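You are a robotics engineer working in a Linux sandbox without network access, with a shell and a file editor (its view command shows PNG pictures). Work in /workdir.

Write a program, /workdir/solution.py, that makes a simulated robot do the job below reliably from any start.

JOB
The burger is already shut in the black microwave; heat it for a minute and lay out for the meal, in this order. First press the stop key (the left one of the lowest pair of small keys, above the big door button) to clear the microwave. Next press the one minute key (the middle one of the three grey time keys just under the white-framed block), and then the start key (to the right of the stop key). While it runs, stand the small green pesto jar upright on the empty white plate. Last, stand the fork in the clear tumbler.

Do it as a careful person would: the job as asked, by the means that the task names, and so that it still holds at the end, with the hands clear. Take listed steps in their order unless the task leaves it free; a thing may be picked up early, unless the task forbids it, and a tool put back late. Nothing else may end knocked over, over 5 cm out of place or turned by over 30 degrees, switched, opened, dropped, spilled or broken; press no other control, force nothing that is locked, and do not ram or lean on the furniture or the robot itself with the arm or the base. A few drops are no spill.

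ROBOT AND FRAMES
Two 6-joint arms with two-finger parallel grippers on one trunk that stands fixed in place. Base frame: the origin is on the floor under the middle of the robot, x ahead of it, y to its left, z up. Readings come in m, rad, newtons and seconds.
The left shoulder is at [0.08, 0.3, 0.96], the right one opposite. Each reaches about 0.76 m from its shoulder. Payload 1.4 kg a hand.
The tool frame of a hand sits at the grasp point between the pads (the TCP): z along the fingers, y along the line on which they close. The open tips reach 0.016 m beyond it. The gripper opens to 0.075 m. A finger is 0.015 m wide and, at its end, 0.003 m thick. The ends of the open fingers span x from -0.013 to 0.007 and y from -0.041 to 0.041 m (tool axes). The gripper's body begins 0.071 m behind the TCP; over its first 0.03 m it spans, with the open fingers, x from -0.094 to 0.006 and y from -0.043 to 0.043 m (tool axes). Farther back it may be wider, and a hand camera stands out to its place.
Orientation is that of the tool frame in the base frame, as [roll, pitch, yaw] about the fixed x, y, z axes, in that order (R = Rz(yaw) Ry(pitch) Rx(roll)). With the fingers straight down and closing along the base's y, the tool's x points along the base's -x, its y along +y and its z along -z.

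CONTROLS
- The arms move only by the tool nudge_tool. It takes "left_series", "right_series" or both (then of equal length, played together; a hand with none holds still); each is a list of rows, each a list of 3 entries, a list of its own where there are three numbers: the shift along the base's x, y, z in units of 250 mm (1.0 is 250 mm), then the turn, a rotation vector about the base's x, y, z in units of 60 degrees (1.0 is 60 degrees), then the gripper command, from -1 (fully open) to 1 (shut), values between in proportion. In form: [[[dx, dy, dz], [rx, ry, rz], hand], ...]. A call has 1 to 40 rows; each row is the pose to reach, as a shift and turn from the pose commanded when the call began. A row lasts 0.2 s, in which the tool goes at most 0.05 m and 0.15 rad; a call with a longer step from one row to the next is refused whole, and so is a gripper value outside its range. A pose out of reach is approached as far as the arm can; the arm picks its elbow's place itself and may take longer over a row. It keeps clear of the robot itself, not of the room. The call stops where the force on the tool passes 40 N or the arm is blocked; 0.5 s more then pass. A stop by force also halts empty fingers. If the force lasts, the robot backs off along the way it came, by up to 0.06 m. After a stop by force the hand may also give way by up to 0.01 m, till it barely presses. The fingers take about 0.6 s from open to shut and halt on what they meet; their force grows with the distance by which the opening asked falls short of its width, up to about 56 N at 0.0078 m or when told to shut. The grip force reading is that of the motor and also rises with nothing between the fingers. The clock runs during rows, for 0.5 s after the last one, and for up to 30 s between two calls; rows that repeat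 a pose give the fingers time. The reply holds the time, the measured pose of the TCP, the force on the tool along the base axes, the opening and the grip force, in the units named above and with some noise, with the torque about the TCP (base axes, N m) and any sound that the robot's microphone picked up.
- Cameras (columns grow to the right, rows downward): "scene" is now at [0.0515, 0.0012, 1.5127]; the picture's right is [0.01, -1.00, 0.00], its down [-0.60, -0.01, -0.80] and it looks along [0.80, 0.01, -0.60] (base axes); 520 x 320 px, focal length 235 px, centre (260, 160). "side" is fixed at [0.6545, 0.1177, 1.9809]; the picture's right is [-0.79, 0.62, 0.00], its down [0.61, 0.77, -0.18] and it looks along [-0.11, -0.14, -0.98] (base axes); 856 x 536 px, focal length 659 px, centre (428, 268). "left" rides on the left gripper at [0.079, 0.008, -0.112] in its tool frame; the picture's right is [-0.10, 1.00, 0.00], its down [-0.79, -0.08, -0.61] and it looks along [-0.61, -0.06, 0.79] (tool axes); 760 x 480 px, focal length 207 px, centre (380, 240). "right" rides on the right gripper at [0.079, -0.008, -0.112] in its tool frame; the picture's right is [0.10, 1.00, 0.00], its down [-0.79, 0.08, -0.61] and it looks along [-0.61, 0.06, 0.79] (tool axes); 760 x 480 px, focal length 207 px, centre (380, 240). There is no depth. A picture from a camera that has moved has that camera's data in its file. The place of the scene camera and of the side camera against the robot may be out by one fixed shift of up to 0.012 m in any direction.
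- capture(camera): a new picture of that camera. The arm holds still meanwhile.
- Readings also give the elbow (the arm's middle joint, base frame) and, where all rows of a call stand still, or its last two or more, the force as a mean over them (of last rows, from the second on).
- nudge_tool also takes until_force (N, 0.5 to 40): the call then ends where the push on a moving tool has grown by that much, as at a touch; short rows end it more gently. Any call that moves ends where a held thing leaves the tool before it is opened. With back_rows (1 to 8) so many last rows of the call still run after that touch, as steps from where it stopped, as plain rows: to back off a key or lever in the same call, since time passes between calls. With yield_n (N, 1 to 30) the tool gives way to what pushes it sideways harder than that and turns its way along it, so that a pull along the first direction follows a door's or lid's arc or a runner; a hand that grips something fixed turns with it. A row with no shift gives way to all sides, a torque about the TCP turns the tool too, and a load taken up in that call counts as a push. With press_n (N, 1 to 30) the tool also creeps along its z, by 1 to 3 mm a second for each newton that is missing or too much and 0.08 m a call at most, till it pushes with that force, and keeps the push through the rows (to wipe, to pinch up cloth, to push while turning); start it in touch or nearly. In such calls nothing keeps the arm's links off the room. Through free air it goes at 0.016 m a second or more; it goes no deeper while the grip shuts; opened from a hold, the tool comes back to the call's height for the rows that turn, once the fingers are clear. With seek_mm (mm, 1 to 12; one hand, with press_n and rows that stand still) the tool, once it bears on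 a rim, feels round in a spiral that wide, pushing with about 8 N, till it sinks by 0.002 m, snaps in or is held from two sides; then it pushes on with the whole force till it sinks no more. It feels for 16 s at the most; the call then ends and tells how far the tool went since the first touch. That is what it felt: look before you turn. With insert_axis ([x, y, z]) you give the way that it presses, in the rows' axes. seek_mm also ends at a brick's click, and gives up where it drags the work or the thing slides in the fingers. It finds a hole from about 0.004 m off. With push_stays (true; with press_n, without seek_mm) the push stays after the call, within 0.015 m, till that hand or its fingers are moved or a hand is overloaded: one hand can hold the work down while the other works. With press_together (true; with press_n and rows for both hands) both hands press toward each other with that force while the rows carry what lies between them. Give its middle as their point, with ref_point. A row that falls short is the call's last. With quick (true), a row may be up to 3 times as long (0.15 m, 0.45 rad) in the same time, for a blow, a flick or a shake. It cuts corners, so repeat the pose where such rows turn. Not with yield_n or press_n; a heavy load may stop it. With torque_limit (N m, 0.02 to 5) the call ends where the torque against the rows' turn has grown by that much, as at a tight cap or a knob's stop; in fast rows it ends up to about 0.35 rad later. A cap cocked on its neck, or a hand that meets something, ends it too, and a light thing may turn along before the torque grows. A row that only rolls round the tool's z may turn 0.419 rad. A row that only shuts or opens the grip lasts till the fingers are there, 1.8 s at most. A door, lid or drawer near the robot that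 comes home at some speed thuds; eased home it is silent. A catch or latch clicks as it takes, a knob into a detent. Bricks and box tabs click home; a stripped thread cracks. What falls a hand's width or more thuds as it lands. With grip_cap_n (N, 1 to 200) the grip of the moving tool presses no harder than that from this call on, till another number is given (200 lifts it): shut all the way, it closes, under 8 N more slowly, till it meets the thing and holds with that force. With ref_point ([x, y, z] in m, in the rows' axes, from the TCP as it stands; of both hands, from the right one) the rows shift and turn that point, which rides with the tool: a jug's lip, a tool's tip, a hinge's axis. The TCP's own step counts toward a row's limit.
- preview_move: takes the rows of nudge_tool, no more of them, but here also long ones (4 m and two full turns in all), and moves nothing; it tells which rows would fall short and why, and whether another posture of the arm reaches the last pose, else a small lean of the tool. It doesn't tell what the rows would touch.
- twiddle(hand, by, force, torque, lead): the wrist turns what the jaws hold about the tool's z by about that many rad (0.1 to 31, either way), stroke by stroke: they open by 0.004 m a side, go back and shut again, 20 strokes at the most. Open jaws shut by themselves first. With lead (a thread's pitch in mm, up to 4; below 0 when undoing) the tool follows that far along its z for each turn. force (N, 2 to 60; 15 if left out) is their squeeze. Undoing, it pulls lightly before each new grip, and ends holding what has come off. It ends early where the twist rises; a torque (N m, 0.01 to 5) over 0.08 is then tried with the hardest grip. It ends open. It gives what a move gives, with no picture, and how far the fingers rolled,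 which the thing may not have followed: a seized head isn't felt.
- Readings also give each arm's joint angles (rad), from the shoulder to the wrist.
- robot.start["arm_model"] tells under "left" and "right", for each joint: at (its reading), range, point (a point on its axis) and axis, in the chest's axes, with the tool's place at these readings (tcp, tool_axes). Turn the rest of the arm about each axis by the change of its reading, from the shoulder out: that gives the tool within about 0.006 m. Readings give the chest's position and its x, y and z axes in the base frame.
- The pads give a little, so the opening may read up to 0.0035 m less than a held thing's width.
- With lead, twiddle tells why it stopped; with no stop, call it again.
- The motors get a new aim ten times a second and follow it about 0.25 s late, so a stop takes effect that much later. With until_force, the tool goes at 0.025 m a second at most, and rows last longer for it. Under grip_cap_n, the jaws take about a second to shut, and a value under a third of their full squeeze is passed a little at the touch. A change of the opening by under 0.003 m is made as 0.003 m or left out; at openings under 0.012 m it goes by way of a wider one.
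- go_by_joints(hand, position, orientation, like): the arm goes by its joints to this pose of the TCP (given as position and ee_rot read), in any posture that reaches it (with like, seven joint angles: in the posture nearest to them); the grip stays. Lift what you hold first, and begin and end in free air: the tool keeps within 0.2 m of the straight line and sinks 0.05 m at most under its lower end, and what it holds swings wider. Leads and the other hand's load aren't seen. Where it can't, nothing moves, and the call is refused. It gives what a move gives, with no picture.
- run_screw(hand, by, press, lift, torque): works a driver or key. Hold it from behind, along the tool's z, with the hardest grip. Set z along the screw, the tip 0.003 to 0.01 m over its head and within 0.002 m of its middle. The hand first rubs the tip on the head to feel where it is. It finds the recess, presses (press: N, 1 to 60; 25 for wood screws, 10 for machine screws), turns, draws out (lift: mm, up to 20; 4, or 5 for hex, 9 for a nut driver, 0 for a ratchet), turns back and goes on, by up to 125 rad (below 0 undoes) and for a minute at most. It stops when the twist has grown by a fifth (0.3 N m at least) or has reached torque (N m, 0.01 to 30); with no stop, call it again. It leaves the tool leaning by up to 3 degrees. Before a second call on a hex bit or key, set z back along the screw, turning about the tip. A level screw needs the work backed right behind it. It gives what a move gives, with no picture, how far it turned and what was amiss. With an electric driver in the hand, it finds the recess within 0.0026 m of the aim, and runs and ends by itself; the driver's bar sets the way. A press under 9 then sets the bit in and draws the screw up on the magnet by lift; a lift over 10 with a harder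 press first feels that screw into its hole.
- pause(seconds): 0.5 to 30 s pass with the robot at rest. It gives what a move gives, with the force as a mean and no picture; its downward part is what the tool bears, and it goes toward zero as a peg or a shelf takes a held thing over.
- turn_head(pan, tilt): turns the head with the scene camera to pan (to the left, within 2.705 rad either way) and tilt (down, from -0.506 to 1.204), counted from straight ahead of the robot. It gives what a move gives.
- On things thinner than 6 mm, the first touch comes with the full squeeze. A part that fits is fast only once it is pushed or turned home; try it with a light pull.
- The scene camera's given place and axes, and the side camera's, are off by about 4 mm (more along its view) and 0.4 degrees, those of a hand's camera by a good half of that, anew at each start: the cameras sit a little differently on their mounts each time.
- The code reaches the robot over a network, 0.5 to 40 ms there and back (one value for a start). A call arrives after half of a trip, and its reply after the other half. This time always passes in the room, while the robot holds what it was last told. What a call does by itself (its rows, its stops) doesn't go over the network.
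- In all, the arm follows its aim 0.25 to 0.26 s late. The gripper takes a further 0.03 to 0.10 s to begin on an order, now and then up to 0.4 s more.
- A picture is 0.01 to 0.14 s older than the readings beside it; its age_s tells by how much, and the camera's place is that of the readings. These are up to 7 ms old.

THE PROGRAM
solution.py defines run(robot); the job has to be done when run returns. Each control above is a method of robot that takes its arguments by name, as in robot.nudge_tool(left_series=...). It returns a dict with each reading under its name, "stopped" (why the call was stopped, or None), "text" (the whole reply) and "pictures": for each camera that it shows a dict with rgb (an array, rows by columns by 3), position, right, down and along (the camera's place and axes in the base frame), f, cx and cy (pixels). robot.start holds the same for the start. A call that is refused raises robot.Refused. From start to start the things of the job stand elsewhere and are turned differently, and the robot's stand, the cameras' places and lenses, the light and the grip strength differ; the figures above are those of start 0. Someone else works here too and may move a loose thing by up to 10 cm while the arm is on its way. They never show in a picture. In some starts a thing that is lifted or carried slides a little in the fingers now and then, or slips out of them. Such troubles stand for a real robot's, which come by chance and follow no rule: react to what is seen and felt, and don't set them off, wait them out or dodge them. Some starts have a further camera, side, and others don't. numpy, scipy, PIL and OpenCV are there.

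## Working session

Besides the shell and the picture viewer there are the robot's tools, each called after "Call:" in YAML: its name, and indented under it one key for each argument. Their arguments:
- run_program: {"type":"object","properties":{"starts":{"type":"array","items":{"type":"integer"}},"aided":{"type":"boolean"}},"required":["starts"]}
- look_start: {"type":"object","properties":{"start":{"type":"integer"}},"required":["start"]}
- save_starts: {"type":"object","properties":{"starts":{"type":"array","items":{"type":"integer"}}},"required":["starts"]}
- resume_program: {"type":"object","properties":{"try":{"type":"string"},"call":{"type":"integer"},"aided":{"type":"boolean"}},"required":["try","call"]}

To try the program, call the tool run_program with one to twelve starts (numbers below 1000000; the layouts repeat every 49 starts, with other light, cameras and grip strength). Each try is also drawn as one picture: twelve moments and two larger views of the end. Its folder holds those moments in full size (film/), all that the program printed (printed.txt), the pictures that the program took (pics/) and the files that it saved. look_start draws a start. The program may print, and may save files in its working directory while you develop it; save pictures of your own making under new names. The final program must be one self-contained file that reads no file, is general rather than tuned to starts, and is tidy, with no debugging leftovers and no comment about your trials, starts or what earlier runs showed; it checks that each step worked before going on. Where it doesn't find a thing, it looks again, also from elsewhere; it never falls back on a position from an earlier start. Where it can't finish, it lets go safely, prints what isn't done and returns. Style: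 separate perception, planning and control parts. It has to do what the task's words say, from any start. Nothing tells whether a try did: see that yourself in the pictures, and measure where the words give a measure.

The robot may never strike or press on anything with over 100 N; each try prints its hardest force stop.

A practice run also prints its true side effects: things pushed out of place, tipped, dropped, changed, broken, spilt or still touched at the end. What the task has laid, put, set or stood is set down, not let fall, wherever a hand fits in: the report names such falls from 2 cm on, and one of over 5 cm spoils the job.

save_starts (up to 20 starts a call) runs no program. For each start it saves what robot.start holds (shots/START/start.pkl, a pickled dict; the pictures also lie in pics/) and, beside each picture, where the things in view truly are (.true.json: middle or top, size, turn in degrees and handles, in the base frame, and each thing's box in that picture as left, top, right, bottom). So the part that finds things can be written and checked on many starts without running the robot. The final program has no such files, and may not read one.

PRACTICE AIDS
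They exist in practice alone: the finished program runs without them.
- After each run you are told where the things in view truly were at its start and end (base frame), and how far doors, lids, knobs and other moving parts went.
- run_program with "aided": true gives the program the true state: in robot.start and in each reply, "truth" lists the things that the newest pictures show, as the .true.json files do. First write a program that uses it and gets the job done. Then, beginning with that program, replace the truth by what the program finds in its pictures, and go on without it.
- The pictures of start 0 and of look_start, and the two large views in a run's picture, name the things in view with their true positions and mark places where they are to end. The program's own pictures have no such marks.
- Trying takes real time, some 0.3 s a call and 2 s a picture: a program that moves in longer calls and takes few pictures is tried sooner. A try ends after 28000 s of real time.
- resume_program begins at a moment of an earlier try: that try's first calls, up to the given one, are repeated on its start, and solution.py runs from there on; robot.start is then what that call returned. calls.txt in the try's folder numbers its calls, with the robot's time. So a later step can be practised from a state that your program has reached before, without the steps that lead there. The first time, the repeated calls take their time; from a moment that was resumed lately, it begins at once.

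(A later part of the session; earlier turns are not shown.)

```bash
cd /workdir; cat > tab.py <<'E'
import json,pickle,glob,numpy as np
def truth(s):
    t={}
    for f in glob.glob(f'shots/{s}/pics/*.true.json'):
        for x in json.load(open(f))['things']: t[x['name']]=x
    return t
if __name__=='__main__':
  for s in range(25,60):
    d=pickle.load(open(f'shots/{s}/start.pkl','rb'))
    t=truth(s)
    f=lambda n:'%.3f %6.3f'%tuple(t[n]['centre'][:2]) if n in t else 'none'
    k=t.get('stop key') or t.get('start key') or t.get('one min key')
    print(s,k and (k['name'],k['centre'],'%.0f'%np.degrees(np.arctan2(k['axis'][1],k['axis'][0]))),'| jar',f('green pesto jar'),'| pl',f('side plate'),'| tu',f('tumbler'),'| fk',f('fork'),t['fork']['yaw'],'side' in d['pictures'], d['pictures']['scene']['f'],d['pictures']['scene']['position'],d['pictures']['left']['f'])
E
python3 tab.py
python3 - <<'E'
from PIL import Image
W=Image.new('RGB',(520*3,320*4))
for i in range(12):
    W.paste(Image.open(f'/workdir/shots/{i+1}/pics/000_scene.png'),(520*(i%3),320*(i//3)))
W.save('/workdir/m1.png')
E
```

```text
25 ('one min key', [0.798, -0.409, 1.046], '-16') | jar 0.538 -0.308 | pl 0.464 -0.069 | tu 0.559  0.230 | fk 0.386  0.216 101.0 True 247.6 [0.0454 0.0051 1.5011] 207.3
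26 ('stop key', [0.804, -0.289, 0.976], '-16') | jar 0.578 -0.245 | pl 0.608 -0.087 | tu 0.529  0.112 | fk 0.369  0.275 83.0 True 265.9 [4.1900e-02 1.1000e-03 1.4952e+00] 207.3
27 ('stop key', [0.804, -0.289, 0.976], '-16') | jar 0.501 -0.237 | pl 0.483 -0.014 | tu 0.597  0.227 | fk 0.494  0.286 -108.0 True 195.3 [ 0.0505 -0.0024  1.5109] 207.3
28 ('stop key', [0.804, -0.289, 0.976], '-16') | jar 0.592 -0.200 | pl 0.466 -0.002 | tu 0.543  0.164 | fk 0.464  0.356 152.0 True 205.6 [0.0244 0.0189 1.4777] 207.3
29 ('stop key', [0.804, -0.389, 0.976], '-16') | jar 0.497 -0.361 | pl 0.541 -0.172 | tu 0.534  0.117 | fk 0.450  0.247 158.0 True 228.2 [4.1300e-02 6.0000e-04 1.4945e+00] 207.3
30 ('stop key', [0.754, -0.339, 0.976], '-16') | jar 0.366 -0.180 | pl 0.554 -0.078 | tu 0.536  0.291 | fk 0.324  0.077 90.0 True 209.3 [0.0359 0.0133 1.4886] 207.3
31 ('stop key', [0.804, -0.289, 0.976], '-16') | jar 0.595 -0.153 | pl 0.560  0.045 | tu 0.604  0.219 | fk 0.446  0.359 118.0 True 222.3 [0.0456 0.023  1.5064] 207.3
32 ('stop key', [0.754, -0.389, 0.976], '-16') | jar 0.508 -0.289 | pl 0.445 -0.101 | tu 0.523  0.096 | fk 0.331  0.172 -82.0 True 222.8 [0.0288 0.0039 1.4796] 207.3
33 ('stop key', [0.754, -0.389, 0.976], '-16') | jar 0.554 -0.357 | pl 0.517 -0.120 | tu 0.553  0.182 | fk 0.361  0.217 104.0 True 199.1 [ 0.0311 -0.0204  1.4849] 207.3
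34 ('stop key', [0.804, -0.289, 0.976], '-16') | jar 0.401 -0.198 | pl 0.473  0.029 | tu 0.590  0.210 | fk 0.480  0.329 -31.0 True 197.4 [0.0305 0.0045 1.4815] 207.3
35 ('stop key', [0.754, -0.389, 0.976], '-16') | jar 0.384 -0.317 | pl 0.397 -0.154 | tu 0.540  0.110 | fk 0.452  0.147 76.0 True 201.5 [ 0.0366 -0.0113  1.4892] 207.3
36 ('stop key', [0.804, -0.289, 0.976], '-16') | jar 0.590 -0.265 | pl 0.472  0.023 | tu 0.591  0.223 | fk 0.426  0.257 152.0 True 209.4 [ 0.0345 -0.      1.4856] 207.3
37 ('stop key', [0.804, -0.289, 0.976], '-16') | jar 0.599 -0.202 | pl 0.486  0.021 | tu 0.608  0.281 | fk 0.487  0.282 111.0 True 248.5 [0.0461 0.0058 1.5024] 207.3
38 ('stop key', [0.804, -0.289, 0.976], '-16') | jar 0.524 -0.289 | pl 0.472 -0.004 | tu 0.590  0.210 | fk 0.433  0.295 134.0 True 208.0 [ 0.0353 -0.0132  1.4879] 207.3
39 ('stop key', [0.804, -0.289, 0.976], '-16') | jar 0.553 -0.180 | pl 0.468  0.022 | tu 0.593  0.308 | fk 0.448  0.362 48.0 True 199.1 [ 0.0465 -0.0041  1.503 ] 207.3
40 ('stop key', [0.804, -0.289, 0.976], '-16') | jar 0.586 -0.152 | pl 0.570  0.030 | tu 0.482  0.200 | fk 0.517  0.335 156.0 True 265.2 [0.0322 0.0149 1.4846] 207.3
41 None | jar 0.411 -0.229 | pl 0.526  0.000 | tu 0.559  0.302 | fk 0.513  0.199 -173.0 True 196.5 [0.0324 0.0095 1.4841] 207.3
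42 ('stop key', [0.754, -0.339, 0.976], '-16') | jar 0.550 -0.175 | pl 0.472 -0.012 | tu 0.499  0.196 | fk 0.358  0.215 53.0 True 241.3 [ 0.032  -0.0025  1.483 ] 207.3
43 ('stop key', [0.804, -0.289, 0.976], '-16') | jar 0.561 -0.274 | pl 0.542  0.026 | tu 0.600  0.209 | fk 0.454  0.343 51.0 True 224.2 [0.0484 0.0151 1.5086] 207.3
44 ('stop key', [0.804, -0.289, 0.976], '-16') | jar 0.510 -0.185 | pl 0.460  0.041 | tu 0.590  0.210 | fk 0.551  0.313 169.0 True 230.1 [ 0.0459 -0.004   1.502 ] 207.3
45 ('stop key', [0.804, -0.289, 0.976], '-16') | jar 0.475 -0.190 | pl 0.580  0.016 | tu 0.586  0.229 | fk 0.482  0.282 -76.0 True 236.9 [0.0371 0.0223 1.4927] 207.3
46 ('stop key', [0.804, -0.289, 0.976], '-16') | jar 0.528 -0.259 | pl 0.511  0.029 | tu 0.591  0.230 | fk 0.456  0.338 -175.0 True 257.3 [0.0485 0.0017 1.5066] 207.3
47 ('stop key', [0.804, -0.289, 0.976], '-16') | jar 0.585 -0.225 | pl 0.480  0.013 | tu 0.531  0.209 | fk 0.516  0.315 -15.0 True 264.5 [0.044  0.0152 1.5005] 207.3
48 ('stop key', [0.804, -0.289, 0.976], '-16') | jar 0.522 -0.018 | pl 0.601  0.141 | tu 0.592  0.302 | fk 0.388  0.246 114.0 True 255.8 [0.047  0.0025 1.5036] 207.3
49 ('stop key', [0.804, -0.289, 0.976], '-16') | jar 0.568 -0.170 | pl 0.533  0.007 | tu 0.546  0.201 | fk 0.523  0.346 0.0 True 197.5 [ 4.3600e-02 -3.0000e-04  1.4979e+00] 207.3
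50 ('stop key', [0.804, -0.289, 0.976], '-16') | jar 0.505 -0.189 | pl 0.490 -0.005 | tu 0.497  0.311 | fk 0.579  0.196 -165.0 True 206.1 [ 0.0367 -0.0082  1.4888] 207.3
51 ('stop key', [0.804, -0.289, 0.976], '-16') | jar 0.467 -0.176 | pl 0.585  0.017 | tu 0.590  0.210 | fk 0.442  0.192 -19.0 True 235.2 [0.0435 0.0125 1.4991] 207.3
52 ('stop key', [0.804, -0.339, 0.976], '-16') | jar 0.415 -0.231 | pl 0.461 -0.024 | tu 0.609  0.206 | fk 0.445  0.298 -132.0 True 196.0 [0.0288 0.0074 1.48  ] 207.3
53 ('stop key', [0.754, -0.289, 0.976], '-16') | jar 0.503 -0.165 | pl 0.488  0.024 | tu 0.534  0.310 | fk 0.347  0.259 102.0 True 230.7 [0.0322 0.0217 1.4864] 207.3
54 ('stop key', [0.804, -0.289, 0.976], '-16') | jar 0.535 -0.206 | pl 0.584  0.013 | tu 0.590  0.240 | fk 0.465  0.367 -30.0 True 246.3 [0.0443 0.0148 1.5012] 207.3
55 ('stop key', [0.804, -0.389, 0.976], '-16') | jar 0.431 -0.316 | pl 0.493 -0.098 | tu 0.538  0.214 | fk 0.415  0.197 116.0 True 251.7 [0.0363 0.0034 1.4879] 207.3
56 ('stop key', [0.804, -0.389, 0.976], '-16') | jar 0.560 -0.264 | pl 0.529 -0.100 | tu 0.519  0.111 | fk 0.413  0.224 109.0 True 260.7 [ 0.0385 -0.0065  1.4909] 207.3
57 ('stop key', [0.804, -0.289, 0.976], '-16') | jar 0.516 -0.209 | pl 0.588  0.017 | tu 0.608  0.206 | fk 0.484  0.286 82.0 True 244.1 [0.042  0.0148 1.4975] 207.3
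58 ('stop key', [0.804, -0.289, 0.976], '-16') | jar 0.532 -0.276 | pl 0.454  0.018 | tu 0.600  0.264 | fk 0.478  0.294 -74.0 True 204.8 [0.038  0.005  1.4901] 207.3
59 ('stop key', [0.804, -0.289, 0.976], '-16') | jar 0.453 -0.212 | pl 0.507  0.004 | tu 0.592  0.337 | fk 0.397  0.286 -114.0 True 192.0 [0.0348 0.0213 1.4896] 207.3
```

View /workdir/m1.png

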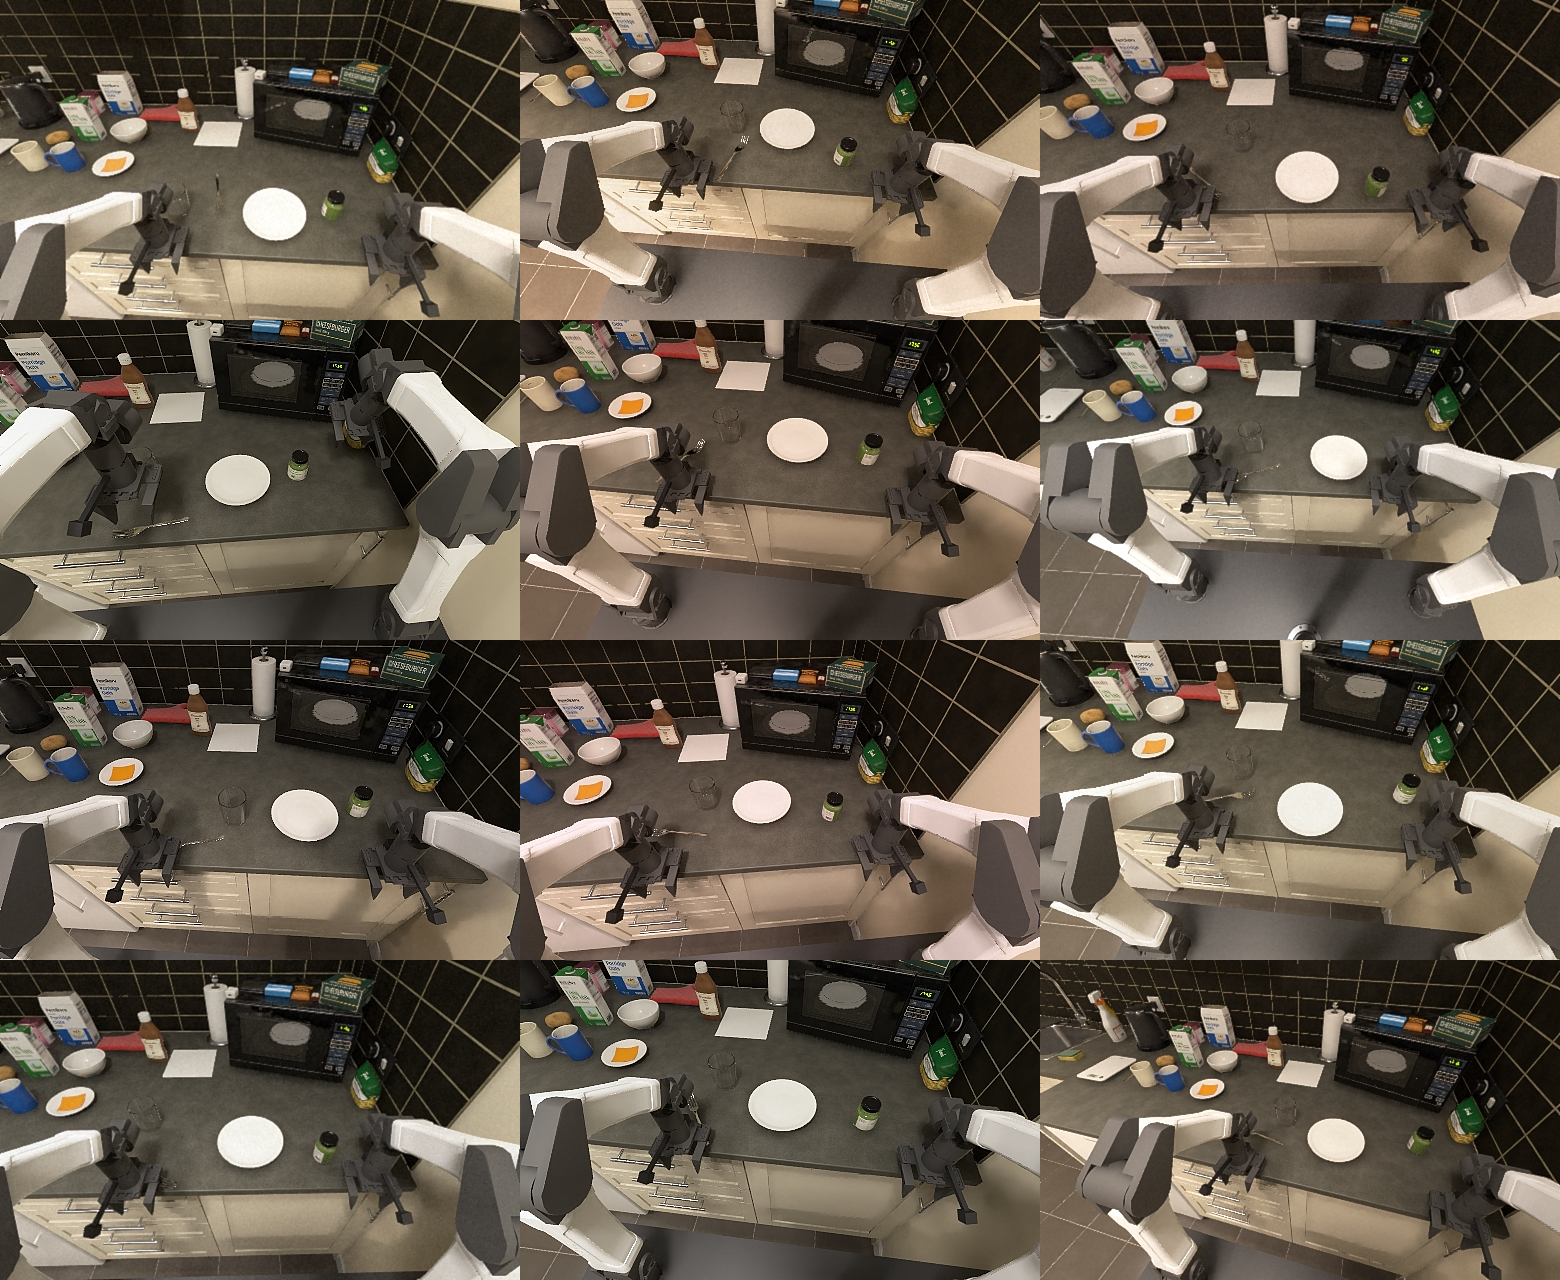

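```bash
cd /workdir; python3 - <<'E'
from PIL import Image
import pickle,numpy as np
from tab import truth
W=Image.new('RGB',(520*3,326*4))
for i in range(12):
    W.paste(Image.open(f'/workdir/shots/{i+1}/pics/000_side.png').resize((520,326)),(520*(i%3),326*(i//3)))
W.save('/workdir/m1.png')
for s in range(0,49):
    d=pickle.load(open(f'shots/{s}/start.pkl','rb'))
    p=d['pictures']
    print(s,d['left_position'],d['left_ee_rot'],d['right_position'],d['head pan, tilt'],p['side']['position'],p['side']['f'],p['side']['rgb'].shape,p['scene']['rgb'].shape)
allk={}
for s in range(60):
    t=truth(s)
    if 'one min key' not in t: continue
    o=np.array(t['one min key']['centre'])
    for n,x in t.items():
        if 'key' in n or 'switch' in n or 'button' in n or 'door' in n:
            d=np.array(x['centre'])-o
            allk.setdefault(n,[]).append([d@[.96,-.28,0],d@[-.28,-.96,0],d[2]])
for n,v in allk.items(): print(n,len(v),np.round(np.mean(v,0),4))
E
```

```text
0 [0.3045, 0.2983, 0.8883] [-3.136, -0.003, 3.135] [0.306, -0.3026, 0.8845] [0.012, 0.648] [0.6545 0.1177 1.9809] 658.6 (536, 856, 3) (320, 520, 3)
1 [0.3061, 0.2977, 0.8845] [-3.134, 0.004, 3.131] [0.3043, -0.2999, 0.8843] [0.056, 0.695] [ 0.5446 -0.1597  1.9857] 391.7 (536, 856, 3) (320, 520, 3)
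2 [0.3062, 0.3003, 0.885] [3.135, 0.004, 3.131] [0.3027, -0.3002, 0.8843] [0.079, 0.951] [0.4975 0.0871 1.9739] 521.9 (536, 856, 3) (320, 520, 3)
3 [0.303, 0.3023, 0.8886] [3.136, -0.01, 3.141] [0.2924, -0.378, 0.8842] [-0.014, 0.871] [0.4921 0.0725 2.0403] 441.7 (536, 856, 3) (320, 520, 3)
4 [0.2996, 0.246, 1.0339] [3.136, 0.009, -3.141] [0.4965, -0.2991, 1.0343] [-0.075, 0.901] [ 0.6932 -0.0166  1.9744] 585.6 (536, 856, 3) (320, 520, 3)
5 [0.3061, 0.3025, 0.8851] [3.134, 0.003, -3.142] [0.3062, -0.2993, 0.8841] [0.115, 0.963] [0.5479 0.1475 2.0124] 529.3 (536, 856, 3) (320, 520, 3)
6 [0.3085, 0.3021, 0.8847] [3.136, 0.014, -3.14] [0.299, -0.2465, 0.8841] [0.056, 0.998] [ 0.5649 -0.3658  1.9732] 462.5 (536, 856, 3) (320, 520, 3)
7 [0.3072, 0.3, 0.8853] [3.137, 0.007, 3.131] [0.3064, -0.3, 0.8842] [0.061, 0.827] [ 0.3057 -0.2918  1.9537] 677.2 (536, 856, 3) (320, 520, 3)
8 [0.3052, 0.3, 0.8852] [3.135, 0.0, 3.133] [0.3069, -0.301, 0.8843] [-0.087, 0.815] [0.5688 0.1561 1.9888] 534.3 (536, 856, 3) (320, 520, 3)
9 [0.3049, 0.2979, 0.8841] [-3.137, -0.002, 3.133] [0.3058, -0.3004, 0.8841] [0.089, 0.909] [0.6702 0.2535 1.975 ] 621.3 (536, 856, 3) (320, 520, 3)
10 [0.3062, 0.2987, 0.8852] [-3.14, 0.002, 3.133] [0.3074, -0.3002, 0.8849] [-0.024, 0.813] [0.4819 0.2132 1.9995] 460.4 (536, 856, 3) (320, 520, 3)
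11 [0.3069, 0.3001, 0.8846] [3.138, 0.007, 3.136] [0.3059, -0.3, 0.8842] [0.119, 0.915] [ 0.3068 -0.2223  1.9338] 565.0 (536, 856, 3) (320, 520, 3)
12 [0.3064, 0.3024, 0.8844] [3.136, 0.005, -3.14] [0.3058, -0.2998, 0.884] [0.265, 0.778] [0.7265 0.243  1.9687] 666.3 (536, 856, 3) (320, 520, 3)
13 [0.306, 0.2998, 1.0329] [-3.135, 0.002, 3.142] [0.4967, -0.2976, 1.0358] [0.017, 0.935] [ 0.6296 -0.3331  1.9462] 465.5 (536, 856, 3) (320, 520, 3)
14 [0.3071, 0.296, 0.8853] [-3.131, 0.007, 3.134] [0.3086, -0.3027, 0.8854] [-0.119, 0.803] [ 0.4731 -0.0591  1.9949] 631.6 (536, 856, 3) (320, 520, 3)
15 [0.3063, 0.302, 0.8843] [3.137, 0.002, 3.141] [0.3031, -0.3, 0.8843] [0.024, 0.806] [0.1921 0.0184 1.9363] 587.0 (536, 856, 3) (320, 520, 3)
16 [0.237, 0.4634, 1.0346] [3.129, 0.0, -3.138] [0.4964, -0.3025, 1.0366] [-0.068, 0.747] [0.4977 0.2931 2.0535] 602.1 (536, 856, 3) (320, 520, 3)
17 [0.3064, 0.2983, 1.0333] [-3.136, 0.005, 3.133] [0.2382, -0.4615, 1.0346] [-0.042, 0.841] [ 0.4981 -0.2045  2.0174] 371.8 (536, 856, 3) (320, 520, 3)
18 [0.3053, 0.2977, 0.8853] [-3.134, -0.002, 3.133] [0.3068, -0.3003, 0.8846] [-0.115, 0.906] [ 0.3414 -0.2975  1.9736] 736.3 (536, 856, 3) (320, 520, 3)
19 [0.3065, 0.3005, 0.8854] [3.135, 0.005, 3.133] [0.3078, -0.298, 0.8846] [0.206, 0.703] [0.5916 0.2852 1.9798] 559.7 (536, 856, 3) (320, 520, 3)
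20 [0.3058, 0.3026, 1.0327] [3.133, 0.002, -3.14] [0.4969, -0.3004, 1.0351] [0.066, 0.827] [ 0.5794 -0.1204  2.0016] 470.5 (536, 856, 3) (320, 520, 3)
21 [0.2361, 0.4586, 1.0345] [-3.128, 0.0, -3.135] [0.4965, -0.2972, 1.0356] [0.077, 0.867] [0.4741 0.0035 2.0495] 726.3 (536, 856, 3) (320, 520, 3)
22 [0.3061, 0.2979, 0.8858] [-3.135, 0.003, 3.133] [0.3067, -0.2978, 0.8845] [-0.223, 0.724] [ 0.4179 -0.2299  1.9937] 627.3 (536, 856, 3) (320, 520, 3)
23 [0.3065, 0.3009, 0.8844] [-3.138, 0.006, 3.142] [0.3061, -0.2994, 0.8844] [0.038, 0.841] [ 0.5128 -0.135   1.9997] 470.6 (536, 856, 3) (320, 520, 3)
24 [0.3088, 0.3035, 0.8867] [3.133, 0.017, 3.14] [0.3068, -0.3003, 0.8845] [0.202, 0.991] [ 0.2714 -0.2091  1.9778] 551.2 (536, 856, 3) (320, 520, 3)
25 [0.3067, 0.2985, 0.8853] [-3.136, 0.005, 3.136] [0.3064, -0.3, 0.8845] [0.056, 0.77] [0.3989 0.228  1.9696] 452.2 (536, 856, 3) (320, 520, 3)
26 [0.3069, 0.2994, 0.8851] [-3.135, 0.007, 3.137] [0.3065, -0.3, 0.8844] [0.012, 0.834] [ 0.7684 -0.025   1.9669] 736.3 (536, 856, 3) (320, 520, 3)
27 [0.307, 0.3, 0.8852] [3.136, 0.007, 3.133] [0.3047, -0.3, 0.8844] [-0.024, 0.667] [0.6593 0.2614 1.9642] 618.8 (536, 856, 3) (320, 520, 3)
28 [0.3066, 0.3003, 0.8853] [3.133, 0.007, 3.135] [0.3057, -0.2997, 0.8842] [0.262, 1.052] [0.1888 0.222  1.9454] 486.7 (536, 856, 3) (320, 520, 3)
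29 [0.3068, 0.2999, 0.8857] [3.138, 0.007, 3.131] [0.3081, -0.2978, 0.8845] [0.007, 0.843] [ 0.4248 -0.2578  1.9929] 711.5 (536, 856, 3) (320, 520, 3)
30 [0.3054, 0.3, 1.0287] [3.135, -0.002, 3.133] [0.4981, -0.3004, 1.0353] [0.161, 0.913] [ 0.3902 -0.0629  2.0449] 460.8 (536, 856, 3) (320, 520, 3)
31 [0.3054, 0.3008, 0.8847] [-3.137, 0.002, 3.142] [0.3059, -0.2997, 0.8844] [0.246, 0.714] [0.5596 0.1593 2.0252] 524.8 (536, 856, 3) (320, 520, 3)
32 [0.306, 0.2997, 1.0329] [-3.131, 0.002, -3.14] [0.2371, -0.4623, 1.0343] [0.052, 1.026] [0.4328 0.2349 1.9543] 508.5 (536, 856, 3) (320, 520, 3)
33 [0.3055, 0.3007, 1.0331] [-3.135, 0.002, 3.14] [0.2376, -0.4621, 1.0343] [-0.26, 0.958] [ 0.237  -0.0369  1.9861] 652.0 (536, 856, 3) (320, 520, 3)
34 [0.3084, 0.3007, 0.8852] [3.135, 0.012, 3.135] [0.3058, -0.2977, 0.8845] [0.059, 1.002] [0.197  0.0549 1.9901] 576.2 (536, 856, 3) (320, 520, 3)
35 [0.3057, 0.2987, 1.0325] [-3.138, 0.0, 3.133] [0.2382, -0.4608, 1.0332] [-0.136, 0.906] [0.5299 0.2402 1.9622] 581.3 (536, 856, 3) (320, 520, 3)
36 [0.3054, 0.3016, 0.8842] [3.14, 0.0, 3.14] [0.3062, -0.3015, 0.8845] [0.0, 0.949] [0.6732 0.2595 1.9273] 690.7 (536, 856, 3) (320, 520, 3)
37 [0.3066, 0.301, 0.8849] [3.136, 0.005, 3.135] [0.3054, -0.298, 0.8843] [0.063, 0.754] [0.7357 0.0073 1.9773] 725.1 (536, 856, 3) (320, 520, 3)
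38 [0.3002, 0.2461, 0.8856] [3.14, 0.009, -3.14] [0.3068, -0.3008, 0.8845] [-0.161, 0.922] [0.6817 0.2597 1.9571] 655.8 (536, 856, 3) (320, 520, 3)
39 [0.3039, 0.2993, 0.8855] [3.138, -0.007, 3.131] [0.3083, -0.3002, 0.8848] [-0.044, 0.749] [0.6864 0.2038 2.0058] 694.8 (536, 856, 3) (320, 520, 3)
40 [0.306, 0.3003, 0.8852] [3.135, 0.003, 3.133] [0.3069, -0.3005, 0.8846] [0.188, 0.962] [0.4912 0.3209 1.9598] 517.0 (536, 856, 3) (320, 520, 3)
41 [0.3071, 0.3019, 0.8856] [3.136, 0.007, 3.138] [0.2927, -0.3783, 0.8845] [0.122, 0.969] [ 0.6299 -0.2879  1.9508] 414.3 (536, 856, 3) (320, 520, 3)
42 [0.3063, 0.3002, 1.0266] [3.135, 0.004, 3.135] [0.4977, -0.3015, 1.0335] [-0.033, 0.983] [ 0.6022 -0.2057  1.9752] 438.3 (536, 856, 3) (320, 520, 3)
43 [0.3028, 0.2983, 0.8865] [-3.136, -0.012, 3.133] [0.3064, -0.3, 0.8846] [0.159, 0.689] [ 0.7469 -0.1919  1.9636] 507.2 (536, 856, 3) (320, 520, 3)
44 [0.3031, 0.2999, 0.8899] [3.134, -0.009, 3.131] [0.3065, -0.3021, 0.8846] [-0.044, 0.759] [0.3401 0.0068 1.9827] 553.5 (536, 856, 3) (320, 520, 3)
45 [0.3071, 0.3022, 0.8852] [3.136, 0.007, 3.142] [0.3062, -0.3, 0.8846] [0.262, 0.864] [ 0.5898 -0.3334  1.9295] 469.0 (536, 856, 3) (320, 520, 3)
46 [0.3007, 0.2458, 0.885] [3.14, 0.01, -3.14] [0.3058, -0.2982, 0.8841] [0.017, 0.71] [ 0.6379 -0.0711  1.9786] 593.2 (536, 856, 3) (320, 520, 3)
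47 [0.3055, 0.2999, 0.8852] [3.136, 0.002, 3.133] [0.3079, -0.2977, 0.8846] [0.168, 0.777] [ 0.7677 -0.0916  1.9537] 527.1 (536, 856, 3) (320, 520, 3)
48 [0.2962, 0.2462, 0.8866] [3.138, -0.012, -3.142] [0.3069, -0.3001, 0.8845] [0.026, 0.744] [0.5319 0.3421 1.9197] 521.3 (536, 856, 3) (320, 520, 3)
stop key 54 [ 0.0002 -0.0209 -0.07  ]
one min key 55 [0. 0. 0.]
start key 54 [ 0.0002  0.0187 -0.069 ]
right cupboard door 43 [-0.4366 -0.0539 -0.536 ]
microwave wall switch 12 [-0.0423  0.1478  0.    ]
ten sec key 8 [-0.0002  0.0209  0.    ]
ready meal key 7 [-0.0002  0.0209  0.019 ]
weight up key 8 [ 0.0004  0.0155 -0.034 ]
time of day key 6 [ 0.0004  0.0155 -0.049 ]
pizza key 4 [-0.0002  0.0209  0.035 ]
cook power key 8 [ 0.     0.    -0.015]
hot drink key 2 [0.    0.    0.019]
ten min key 3 [-0.0001 -0.0218  0.    ]
weight down key 2 [-0.0006 -0.0165 -0.034 ]
```

View /workdir/m1.png

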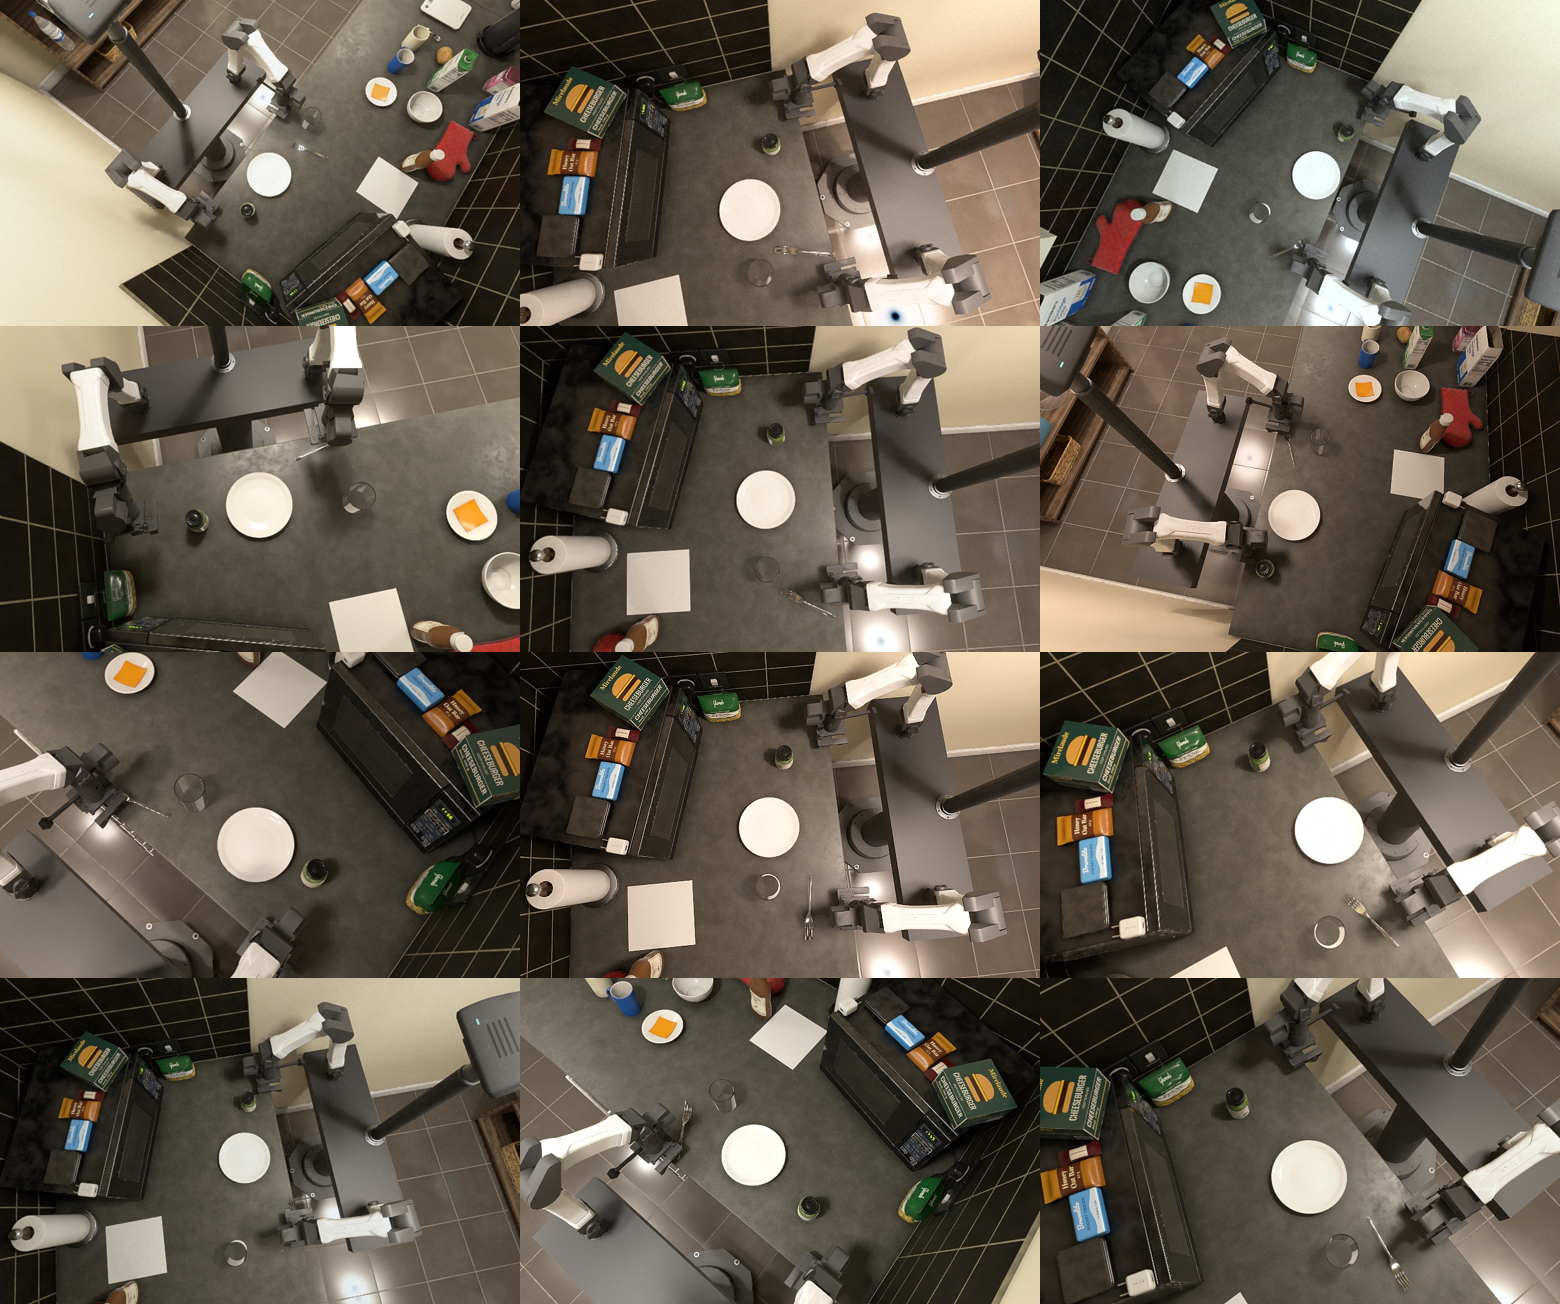

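```bash
cd /workdir; mkdir -p dev; mv tab.py dev/; cat > dev/kin.py <<'E'
import numpy as np, pickle
from scipy.spatial.transform import Rotation as Rot
from scipy.optimize import least_squares
J=[0,1,3,4,5,6]
def rot(v): return Rot.from_rotvec(v).as_matrix()
class Kin:
    def __init__(s,start,hand):
        m=start['arm_model'][hand]
        s.at=np.array(m['at'])[J]; s.rng=np.array(m['range'])[J]
        c=np.array(start['chest position'])
        s.pt=np.array(m['point'])[J]+c; s.ax=np.array(m['axis'])[J]; s.ax/=np.linalg.norm(s.ax,axis=1)[:,None]
        s.tcp=np.array(m['tcp'])+c; s.R=Rot.from_matrix(np.array(m['tool_axes']).T).as_matrix()
    def fk(s,q,pts=False):
        R=np.eye(3);t=np.zeros(3);P=[]
        for i in range(6):
            P.append(R@s.pt[i]+t)
            r=rot(s.ax[i]*(q[i]-s.at[i]))
            t=R@(s.pt[i]-r@s.pt[i])+t;R=R@r
        if pts: return R@s.tcp+t,R@s.R,np.array(P)
        return R@s.tcp+t,R@s.R
    def ik(s,p,R,q0=None):
        def f(q):
            a,B=s.fk(q); return np.r_[a-p,0.2*Rot.from_matrix(B@R.T).as_rotvec()]
        q0=s.at if q0 is None else q0
        r=least_squares(f,np.clip(q0,s.rng[:,0]+1e-3,s.rng[:,1]-1e-3),bounds=(s.rng[:,0],s.rng[:,1]))
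        return r.x,np.linalg.norm(r.fun)
def tool(yaw,pitch,roll):
    # fingers along heading yaw, pitched down, rolled about z (0: camera below)
    R0=np.array([[0,0,1],[0,1,0],[-1,0,0.]])
    return rot([0,0,np.radians(yaw)])@rot([0,np.radians(pitch),0])@R0@rot([0,0,np.radians(roll)])
E
cd dev; python3 - <<'E'
from kin import *
np.set_printoptions(precision=3,suppress=True,linewidth=150)
d=pickle.load(open('../shots/0/start.pkl','rb'))
k=Kin(d,'right')
for key in ([0.802,-0.389,0.976],[0.802,-0.289,0.976]):
  for roll in (0,-60,-90,-110,90,110):
    for yaw in (0,-16,-30):
      out=[]
      for pitch in (0,10,15,20,25,30,35):
        R=tool(yaw,pitch,roll); p=np.array(key)+0.005*np.array([.96,-.28,0])-0.016*R[:,2]
        q,e=k.ik(p,R,np.array([0,1,1,0,1.57,0]))
        cam=p+R@[0.079,-0.008,-0.112]
        out.append('%d:%s el%.2f z%.3f'%(pitch,'ok' if e<1e-4 else 'NO',q[2],cam[2]))
      print(roll,yaw,' | '.join(out),'camy %.3f'%cam[1])
E
```

```text
0 0 0:ok el0.98 z0.897 | 10:ok el0.74 z0.920 | 15:ok el0.46 z0.933 | 20:NO el0.24 z0.946 | 25:NO el0.24 z0.958 | 30:NO el0.24 z0.972 | 35:NO el0.24 z0.985 camy -0.398
0 -16 0:ok el0.96 z0.897 | 10:ok el0.72 z0.920 | 15:ok el0.41 z0.933 | 20:NO el0.24 z0.946 | 25:NO el0.24 z0.958 | 30:NO el0.24 z0.972 | 35:NO el0.24 z0.985 camy -0.357
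0 -30 0:ok el0.76 z0.897 | 10:NO el0.24 z0.920 | 15:NO el0.24 z0.933 | 20:NO el0.24 z0.946 | 25:NO el0.24 z0.958 | 30:NO el0.24 z0.972 | 35:NO el0.24 z0.985 camy -0.322
-60 0 0:ok el1.05 z0.943 | 10:ok el0.91 z0.966 | 15:ok el0.77 z0.978 | 20:ok el0.52 z0.989 | 25:NO el0.24 z1.001 | 30:NO el0.24 z1.012 | 35:NO el0.24 z1.023 camy -0.463
-60 -16 0:ok el0.89 z0.943 | 10:ok el0.70 z0.966 | 15:ok el0.46 z0.978 | 20:NO el0.24 z0.989 | 25:NO el0.24 z1.001 | 30:NO el0.24 z1.012 | 35:NO el0.24 z1.023 camy -0.426
-60 -30 0:NO el0.24 z0.943 | 10:NO el0.24 z0.966 | 15:NO el0.24 z0.978 | 20:NO el0.24 z0.989 | 25:NO el0.24 z1.001 | 30:NO el0.24 z1.012 | 35:NO el0.24 z1.023 camy -0.391
-90 0 0:ok el1.07 z0.984 | 10:ok el0.99 z1.006 | 15:ok el0.90 z1.017 | 20:ok el0.76 z1.027 | 25:ok el0.50 z1.037 | 30:NO el0.24 z1.047 | 35:NO el0.24 z1.056 camy -0.469
-90 -16 0:ok el0.88 z0.984 | 10:ok el0.78 z1.006 | 15:ok el0.65 z1.017 | 20:ok el0.32 z1.027 | 25:NO el0.24 z1.037 | 30:NO el0.24 z1.047 | 35:NO el0.24 z1.056 camy -0.439
-90 -30 0:NO el0.24 z0.984 | 10:NO el0.24 z1.006 | 15:NO el0.24 z1.017 | 20:NO el0.24 z1.027 | 25:NO el0.24 z1.037 | 30:NO el0.24 z1.047 | 35:NO el0.24 z1.056 camy -0.409
-110 0 0:ok el1.07 z1.011 | 10:ok el1.03 z1.032 | 15:ok el0.97 z1.042 | 20:ok el0.86 z1.052 | 25:ok el0.70 z1.061 | 30:NO el0.24 z1.070 | 35:NO el0.24 z1.078 camy -0.462
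-110 -16 0:ok el0.89 z1.011 | 10:ok el0.85 z1.032 | 15:ok el0.76 z1.042 | 20:ok el0.61 z1.052 | 25:NO el0.24 z1.061 | 30:NO el0.24 z1.070 | 35:NO el0.24 z1.078 camy -0.436
-110 -30 0:NO el0.24 z1.011 | 10:NO el0.24 z1.032 | 15:NO el0.24 z1.042 | 20:NO el0.24 z1.052 | 25:NO el0.24 z1.061 | 30:NO el0.24 z1.070 | 35:NO el0.24 z1.078 camy -0.410
90 0 0:ok el0.92 z0.968 | 10:ok el0.83 z0.990 | 15:ok el0.71 z1.001 | 20:ok el0.48 z1.012 | 25:NO el0.24 z1.023 | 30:NO el0.24 z1.033 | 35:NO el0.24 z1.043 camy -0.311
90 -16 0:ok el1.08 z0.968 | 10:ok el1.00 z0.990 | 15:ok el0.91 z1.001 | 20:ok el0.77 z1.012 | 25:ok el0.53 z1.023 | 30:NO el0.24 z1.033 | 35:NO el0.24 z1.043 camy -0.284
90 -30 0:ok el1.05 z0.968 | 10:ok el0.97 z0.990 | 15:ok el0.88 z1.001 | 20:ok el0.73 z1.012 | 25:ok el0.43 z1.023 | 30:NO el0.24 z1.033 | 35:NO el0.24 z1.043 camy -0.267
110 0 0:ok el0.93 z0.996 | 10:ok el0.89 z1.017 | 15:ok el0.81 z1.028 | 20:ok el0.67 z1.038 | 25:ok el0.33 z1.048 | 30:NO el0.24 z1.057 | 35:NO el0.24 z1.065 camy -0.313
110 -16 0:ok el1.08 z0.996 | 10:ok el1.04 z1.017 | 15:ok el0.98 z1.028 | 20:ok el0.87 z1.038 | 25:ok el0.71 z1.048 | 30:ok el0.32 z1.057 | 35:NO el0.24 z1.065 camy -0.291
110 -30 0:ok el1.04 z0.996 | 10:ok el1.00 z1.017 | 15:ok el0.93 z1.028 | 20:NO el0.83 z1.038 | 25:NO el0.68 z1.048 | 30:NO el0.24 z1.057 | 35:NO el0.24 z1.065 camy -0.277
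0 0 0:ok el1.05 z0.897 | 10:ok el0.84 z0.920 | 15:ok el0.63 z0.933 | 20:NO el0.24 z0.946 | 25:NO el0.24 z0.958 | 30:NO el0.24 z0.972 | 35:NO el0.24 z0.985 camy -0.298
0 -16 0:ok el0.95 z0.897 | 10:ok el0.70 z0.920 | 15:ok el0.33 z0.933 | 20:NO el0.24 z0.946 | 25:NO el0.24 z0.958 | 30:NO el0.24 z0.972 | 35:NO el0.24 z0.985 camy -0.257
0 -30 0:ok el0.62 z0.897 | 10:NO el0.24 z0.920 | 15:NO el0.24 z0.933 | 20:NO el0.24 z0.946 | 25:NO el0.24 z0.958 | 30:NO el0.24 z0.972 | 35:NO el0.24 z0.985 camy -0.222
-60 0 0:ok el1.05 z0.943 | 10:ok el0.91 z0.966 | 15:ok el0.77 z0.978 | 20:ok el0.53 z0.989 | 25:NO el0.24 z1.001 | 30:NO el0.24 z1.012 | 35:NO el0.24 z1.023 camy -0.363
-60 -16 0:ok el0.78 z0.943 | 10:ok el0.54 z0.966 | 15:NO el0.24 z0.978 | 20:NO el0.24 z0.989 | 25:NO el0.24 z1.001 | 30:NO el0.24 z1.012 | 35:NO el0.24 z1.023 camy -0.326
-60 -30 0:NO el0.24 z0.943 | 10:NO el0.24 z0.966 | 15:NO el0.24 z0.978 | 20:NO el0.24 z0.989 | 25:NO el0.24 z1.001 | 30:NO el0.24 z1.012 | 35:NO el0.24 z1.023 camy -0.291
-90 0 0:ok el1.06 z0.984 | 10:ok el0.99 z1.006 | 15:ok el0.89 z1.017 | 20:ok el0.75 z1.027 | 25:ok el0.48 z1.037 | 30:NO el0.24 z1.047 | 35:NO el0.24 z1.056 camy -0.369
-90 -16 0:ok el0.76 z0.984 | 10:ok el0.63 z1.006 | 15:ok el0.42 z1.017 | 20:NO el0.24 z1.027 | 25:NO el0.24 z1.037 | 30:NO el0.24 z1.047 | 35:NO el0.24 z1.056 camy -0.339
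-90 -30 0:NO el0.24 z0.984 | 10:NO el0.24 z1.006 | 15:NO el0.24 z1.017 | 20:NO el0.24 z1.027 | 25:NO el0.24 z1.037 | 30:NO el0.24 z1.047 | 35:NO el0.24 z1.056 camy -0.309
-110 0 0:ok el1.07 z1.011 | 10:ok el1.03 z1.032 | 15:ok el0.97 z1.042 | 20:ok el0.86 z1.052 | 25:ok el0.70 z1.061 | 30:NO el0.24 z1.070 | 35:NO el0.24 z1.078 camy -0.362
-110 -16 0:ok el0.78 z1.011 | 10:ok el0.72 z1.032 | 15:ok el0.61 z1.042 | 20:NO el0.24 z1.052 | 25:NO el0.24 z1.061 | 30:NO el0.24 z1.070 | 35:NO el0.24 z1.078 camy -0.336
-110 -30 0:NO el0.24 z1.011 | 10:NO el0.24 z1.032 | 15:NO el0.24 z1.042 | 20:NO el0.24 z1.052 | 25:NO el0.24 z1.061 | 30:NO el0.24 z1.070 | 35:NO el0.24 z1.078 camy -0.310
90 0 0:ok el1.08 z0.968 | 10:ok el1.00 z0.990 | 15:ok el0.91 z1.001 | 20:ok el0.77 z1.012 | 25:ok el0.52 z1.023 | 30:NO el0.24 z1.033 | 35:NO el0.24 z1.043 camy -0.211
90 -16 0:ok el1.13 z0.968 | 10:ok el1.06 z0.990 | 15:ok el0.98 z1.001 | 20:ok el0.85 z1.012 | 25:ok el0.65 z1.023 | 30:NO el0.24 z1.033 | 35:NO el0.24 z1.043 camy -0.184
90 -30 0:ok el1.03 z0.968 | 10:ok el0.94 z0.990 | 15:ok el0.84 z1.001 | 20:ok el0.68 z1.012 | 25:NO el0.24 z1.023 | 30:NO el0.24 z1.033 | 35:NO el0.24 z1.043 camy -0.167
110 0 0:ok el1.08 z0.996 | 10:ok el1.05 z1.017 | 15:ok el0.98 z1.028 | 20:ok el0.88 z1.038 | 25:ok el0.72 z1.048 | 30:ok el0.36 z1.057 | 35:NO el0.24 z1.065 camy -0.213
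110 -16 0:ok el1.12 z0.996 | 10:ok el1.09 z1.017 | 15:ok el1.03 z1.028 | 20:ok el0.93 z1.038 | 25:ok el0.79 z1.048 | 30:NO el0.54 z1.057 | 35:NO el0.24 z1.065 camy -0.191
110 -30 0:ok el1.02 z0.996 | 10:ok el0.97 z1.017 | 15:NO el0.92 z1.028 | 20:NO el0.84 z1.038 | 25:NO el0.72 z1.048 | 30:NO el0.50 z1.057 | 35:NO el0.24 z1.065 camy -0.177
```

```bash
cd /workdir; cat > dev/base.py <<'E'
import numpy as np, pickle, time
from scipy.spatial.transform import Rotation as Rot
def rot(v): return Rot.from_rotvec(v).as_matrix()
def tool(yaw,pitch,roll):
    R0=np.array([[0,0,1],[0,1,0],[-1,0,0.]])
    return rot([0,0,np.radians(yaw)])@rot([0,np.radians(pitch),0])@R0@rot([0,0,np.radians(roll)])
np.set_printoptions(precision=4,suppress=True,linewidth=160)
class B:
    def __init__(s,robot):
        s.r=robot; s.last=robot.start; s.g={'left':-1,'right':-1}; s.log=[]
    def pose(s,h):
        return np.array(s.last[h+'_position']),Rot.from_euler('xyz',s.last[h+'_ee_rot']).as_matrix()
    def move(s,h,p,R=None,g=None,step=0.04,hold=0,**kw):
        p0,R0=s.pose(h)
        if g is not None: s.g[h]=g
        d=np.array(p)-p0; w=np.zeros(3) if R is None else Rot.from_matrix(R@R0.T).as_rotvec()
        n=int(max(1,np.ceil(np.linalg.norm(d)/step),np.ceil(np.linalg.norm(w)/0.14)))
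        rows=[[list(d*(i+1)/n/0.25),list(w*(i+1)/n/np.radians(60)),s.g[h]] for i in range(n)]
        rows+= [rows[-1]]*hold
        s.last=s.r.nudge_tool(**{h+'_series':rows},**kw)
        a,A=s.pose(h)
        print('%.1f'%s.last['clock'],h,'err',(a-p)*1000,'ang',None if R is None else np.degrees(Rot.from_matrix(A@R.T).as_rotvec()).round(1),'F',s.last[h+'_wrist_force'],s.last['stopped'],list(s.last.get('pictures',{})))
        return s.last
    def cap(s,c,tag=''):
        r=s.r.capture(camera=c); s.log.append((tag,c,r)); return r
    def save(s): pickle.dump(s.log,open('log.pkl','wb'))
E
cat dev/base.py > solution.py; cat >> solution.py <<'E'
def run(robot):
    b=B(robot)
    T={x['name']:x for x in robot.start['truth']} if isinstance(robot.start['truth'],list) else None
    print(type(robot.start['truth']))
    for h,y in (('left',.3),('right',-.3)):
        b.move(h,[0.30,y,1.1])
    print(b.last['text']); print([k for k in b.last])
    r=robot.turn_head(pan=0,tilt=0.85); print(r['text'])
    r=b.cap('scene'); print(r['text']); print([k for k in r])
    b.move('right',[0.42,-0.1,1.15],tool(20,10,0),g=1)
    b.cap('right'); b.cap('side'); b.cap('scene')
    b.move('left',[0.36,0.12,1.13],tool(-60,40,0))
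    b.cap('left')
    b.move('right',[0.42,-0.1,1.2],tool(20,10,-90))
    b.cap('left'); b.cap('side'); b.cap('scene')
    b.move('left',[0.3,0.3,1.1],tool(0,80,0))
    key=np.array([0.796,-0.308,1.046]); n=np.array([.96,-.28,0])
    for roll,yaw in((-100,-16),(0,-16),(100,-16)):
        R=tool(yaw,12,roll)
        b.move('right',key-0.2*n+[0,0,0.08]-0.016*R[:,2],R)
        for d,z in((0.12,0.06),(0.05,0.04),(0.02,0.03)):
            if roll==0: z+=0.04
            b.move('right',key-d*n+[0,0,z]-0.016*R[:,2],R)
            b.move('right',key-d*n+[0,0,z]-0.016*R[:,2],R)
            b.cap('right')
        b.cap('side')
        b.move('right',key-0.2*n+[0,0,0.08]-0.016*R[:,2],R)
    print(b.last['text'])
    b.save()
E
```

```text
(no output)
```

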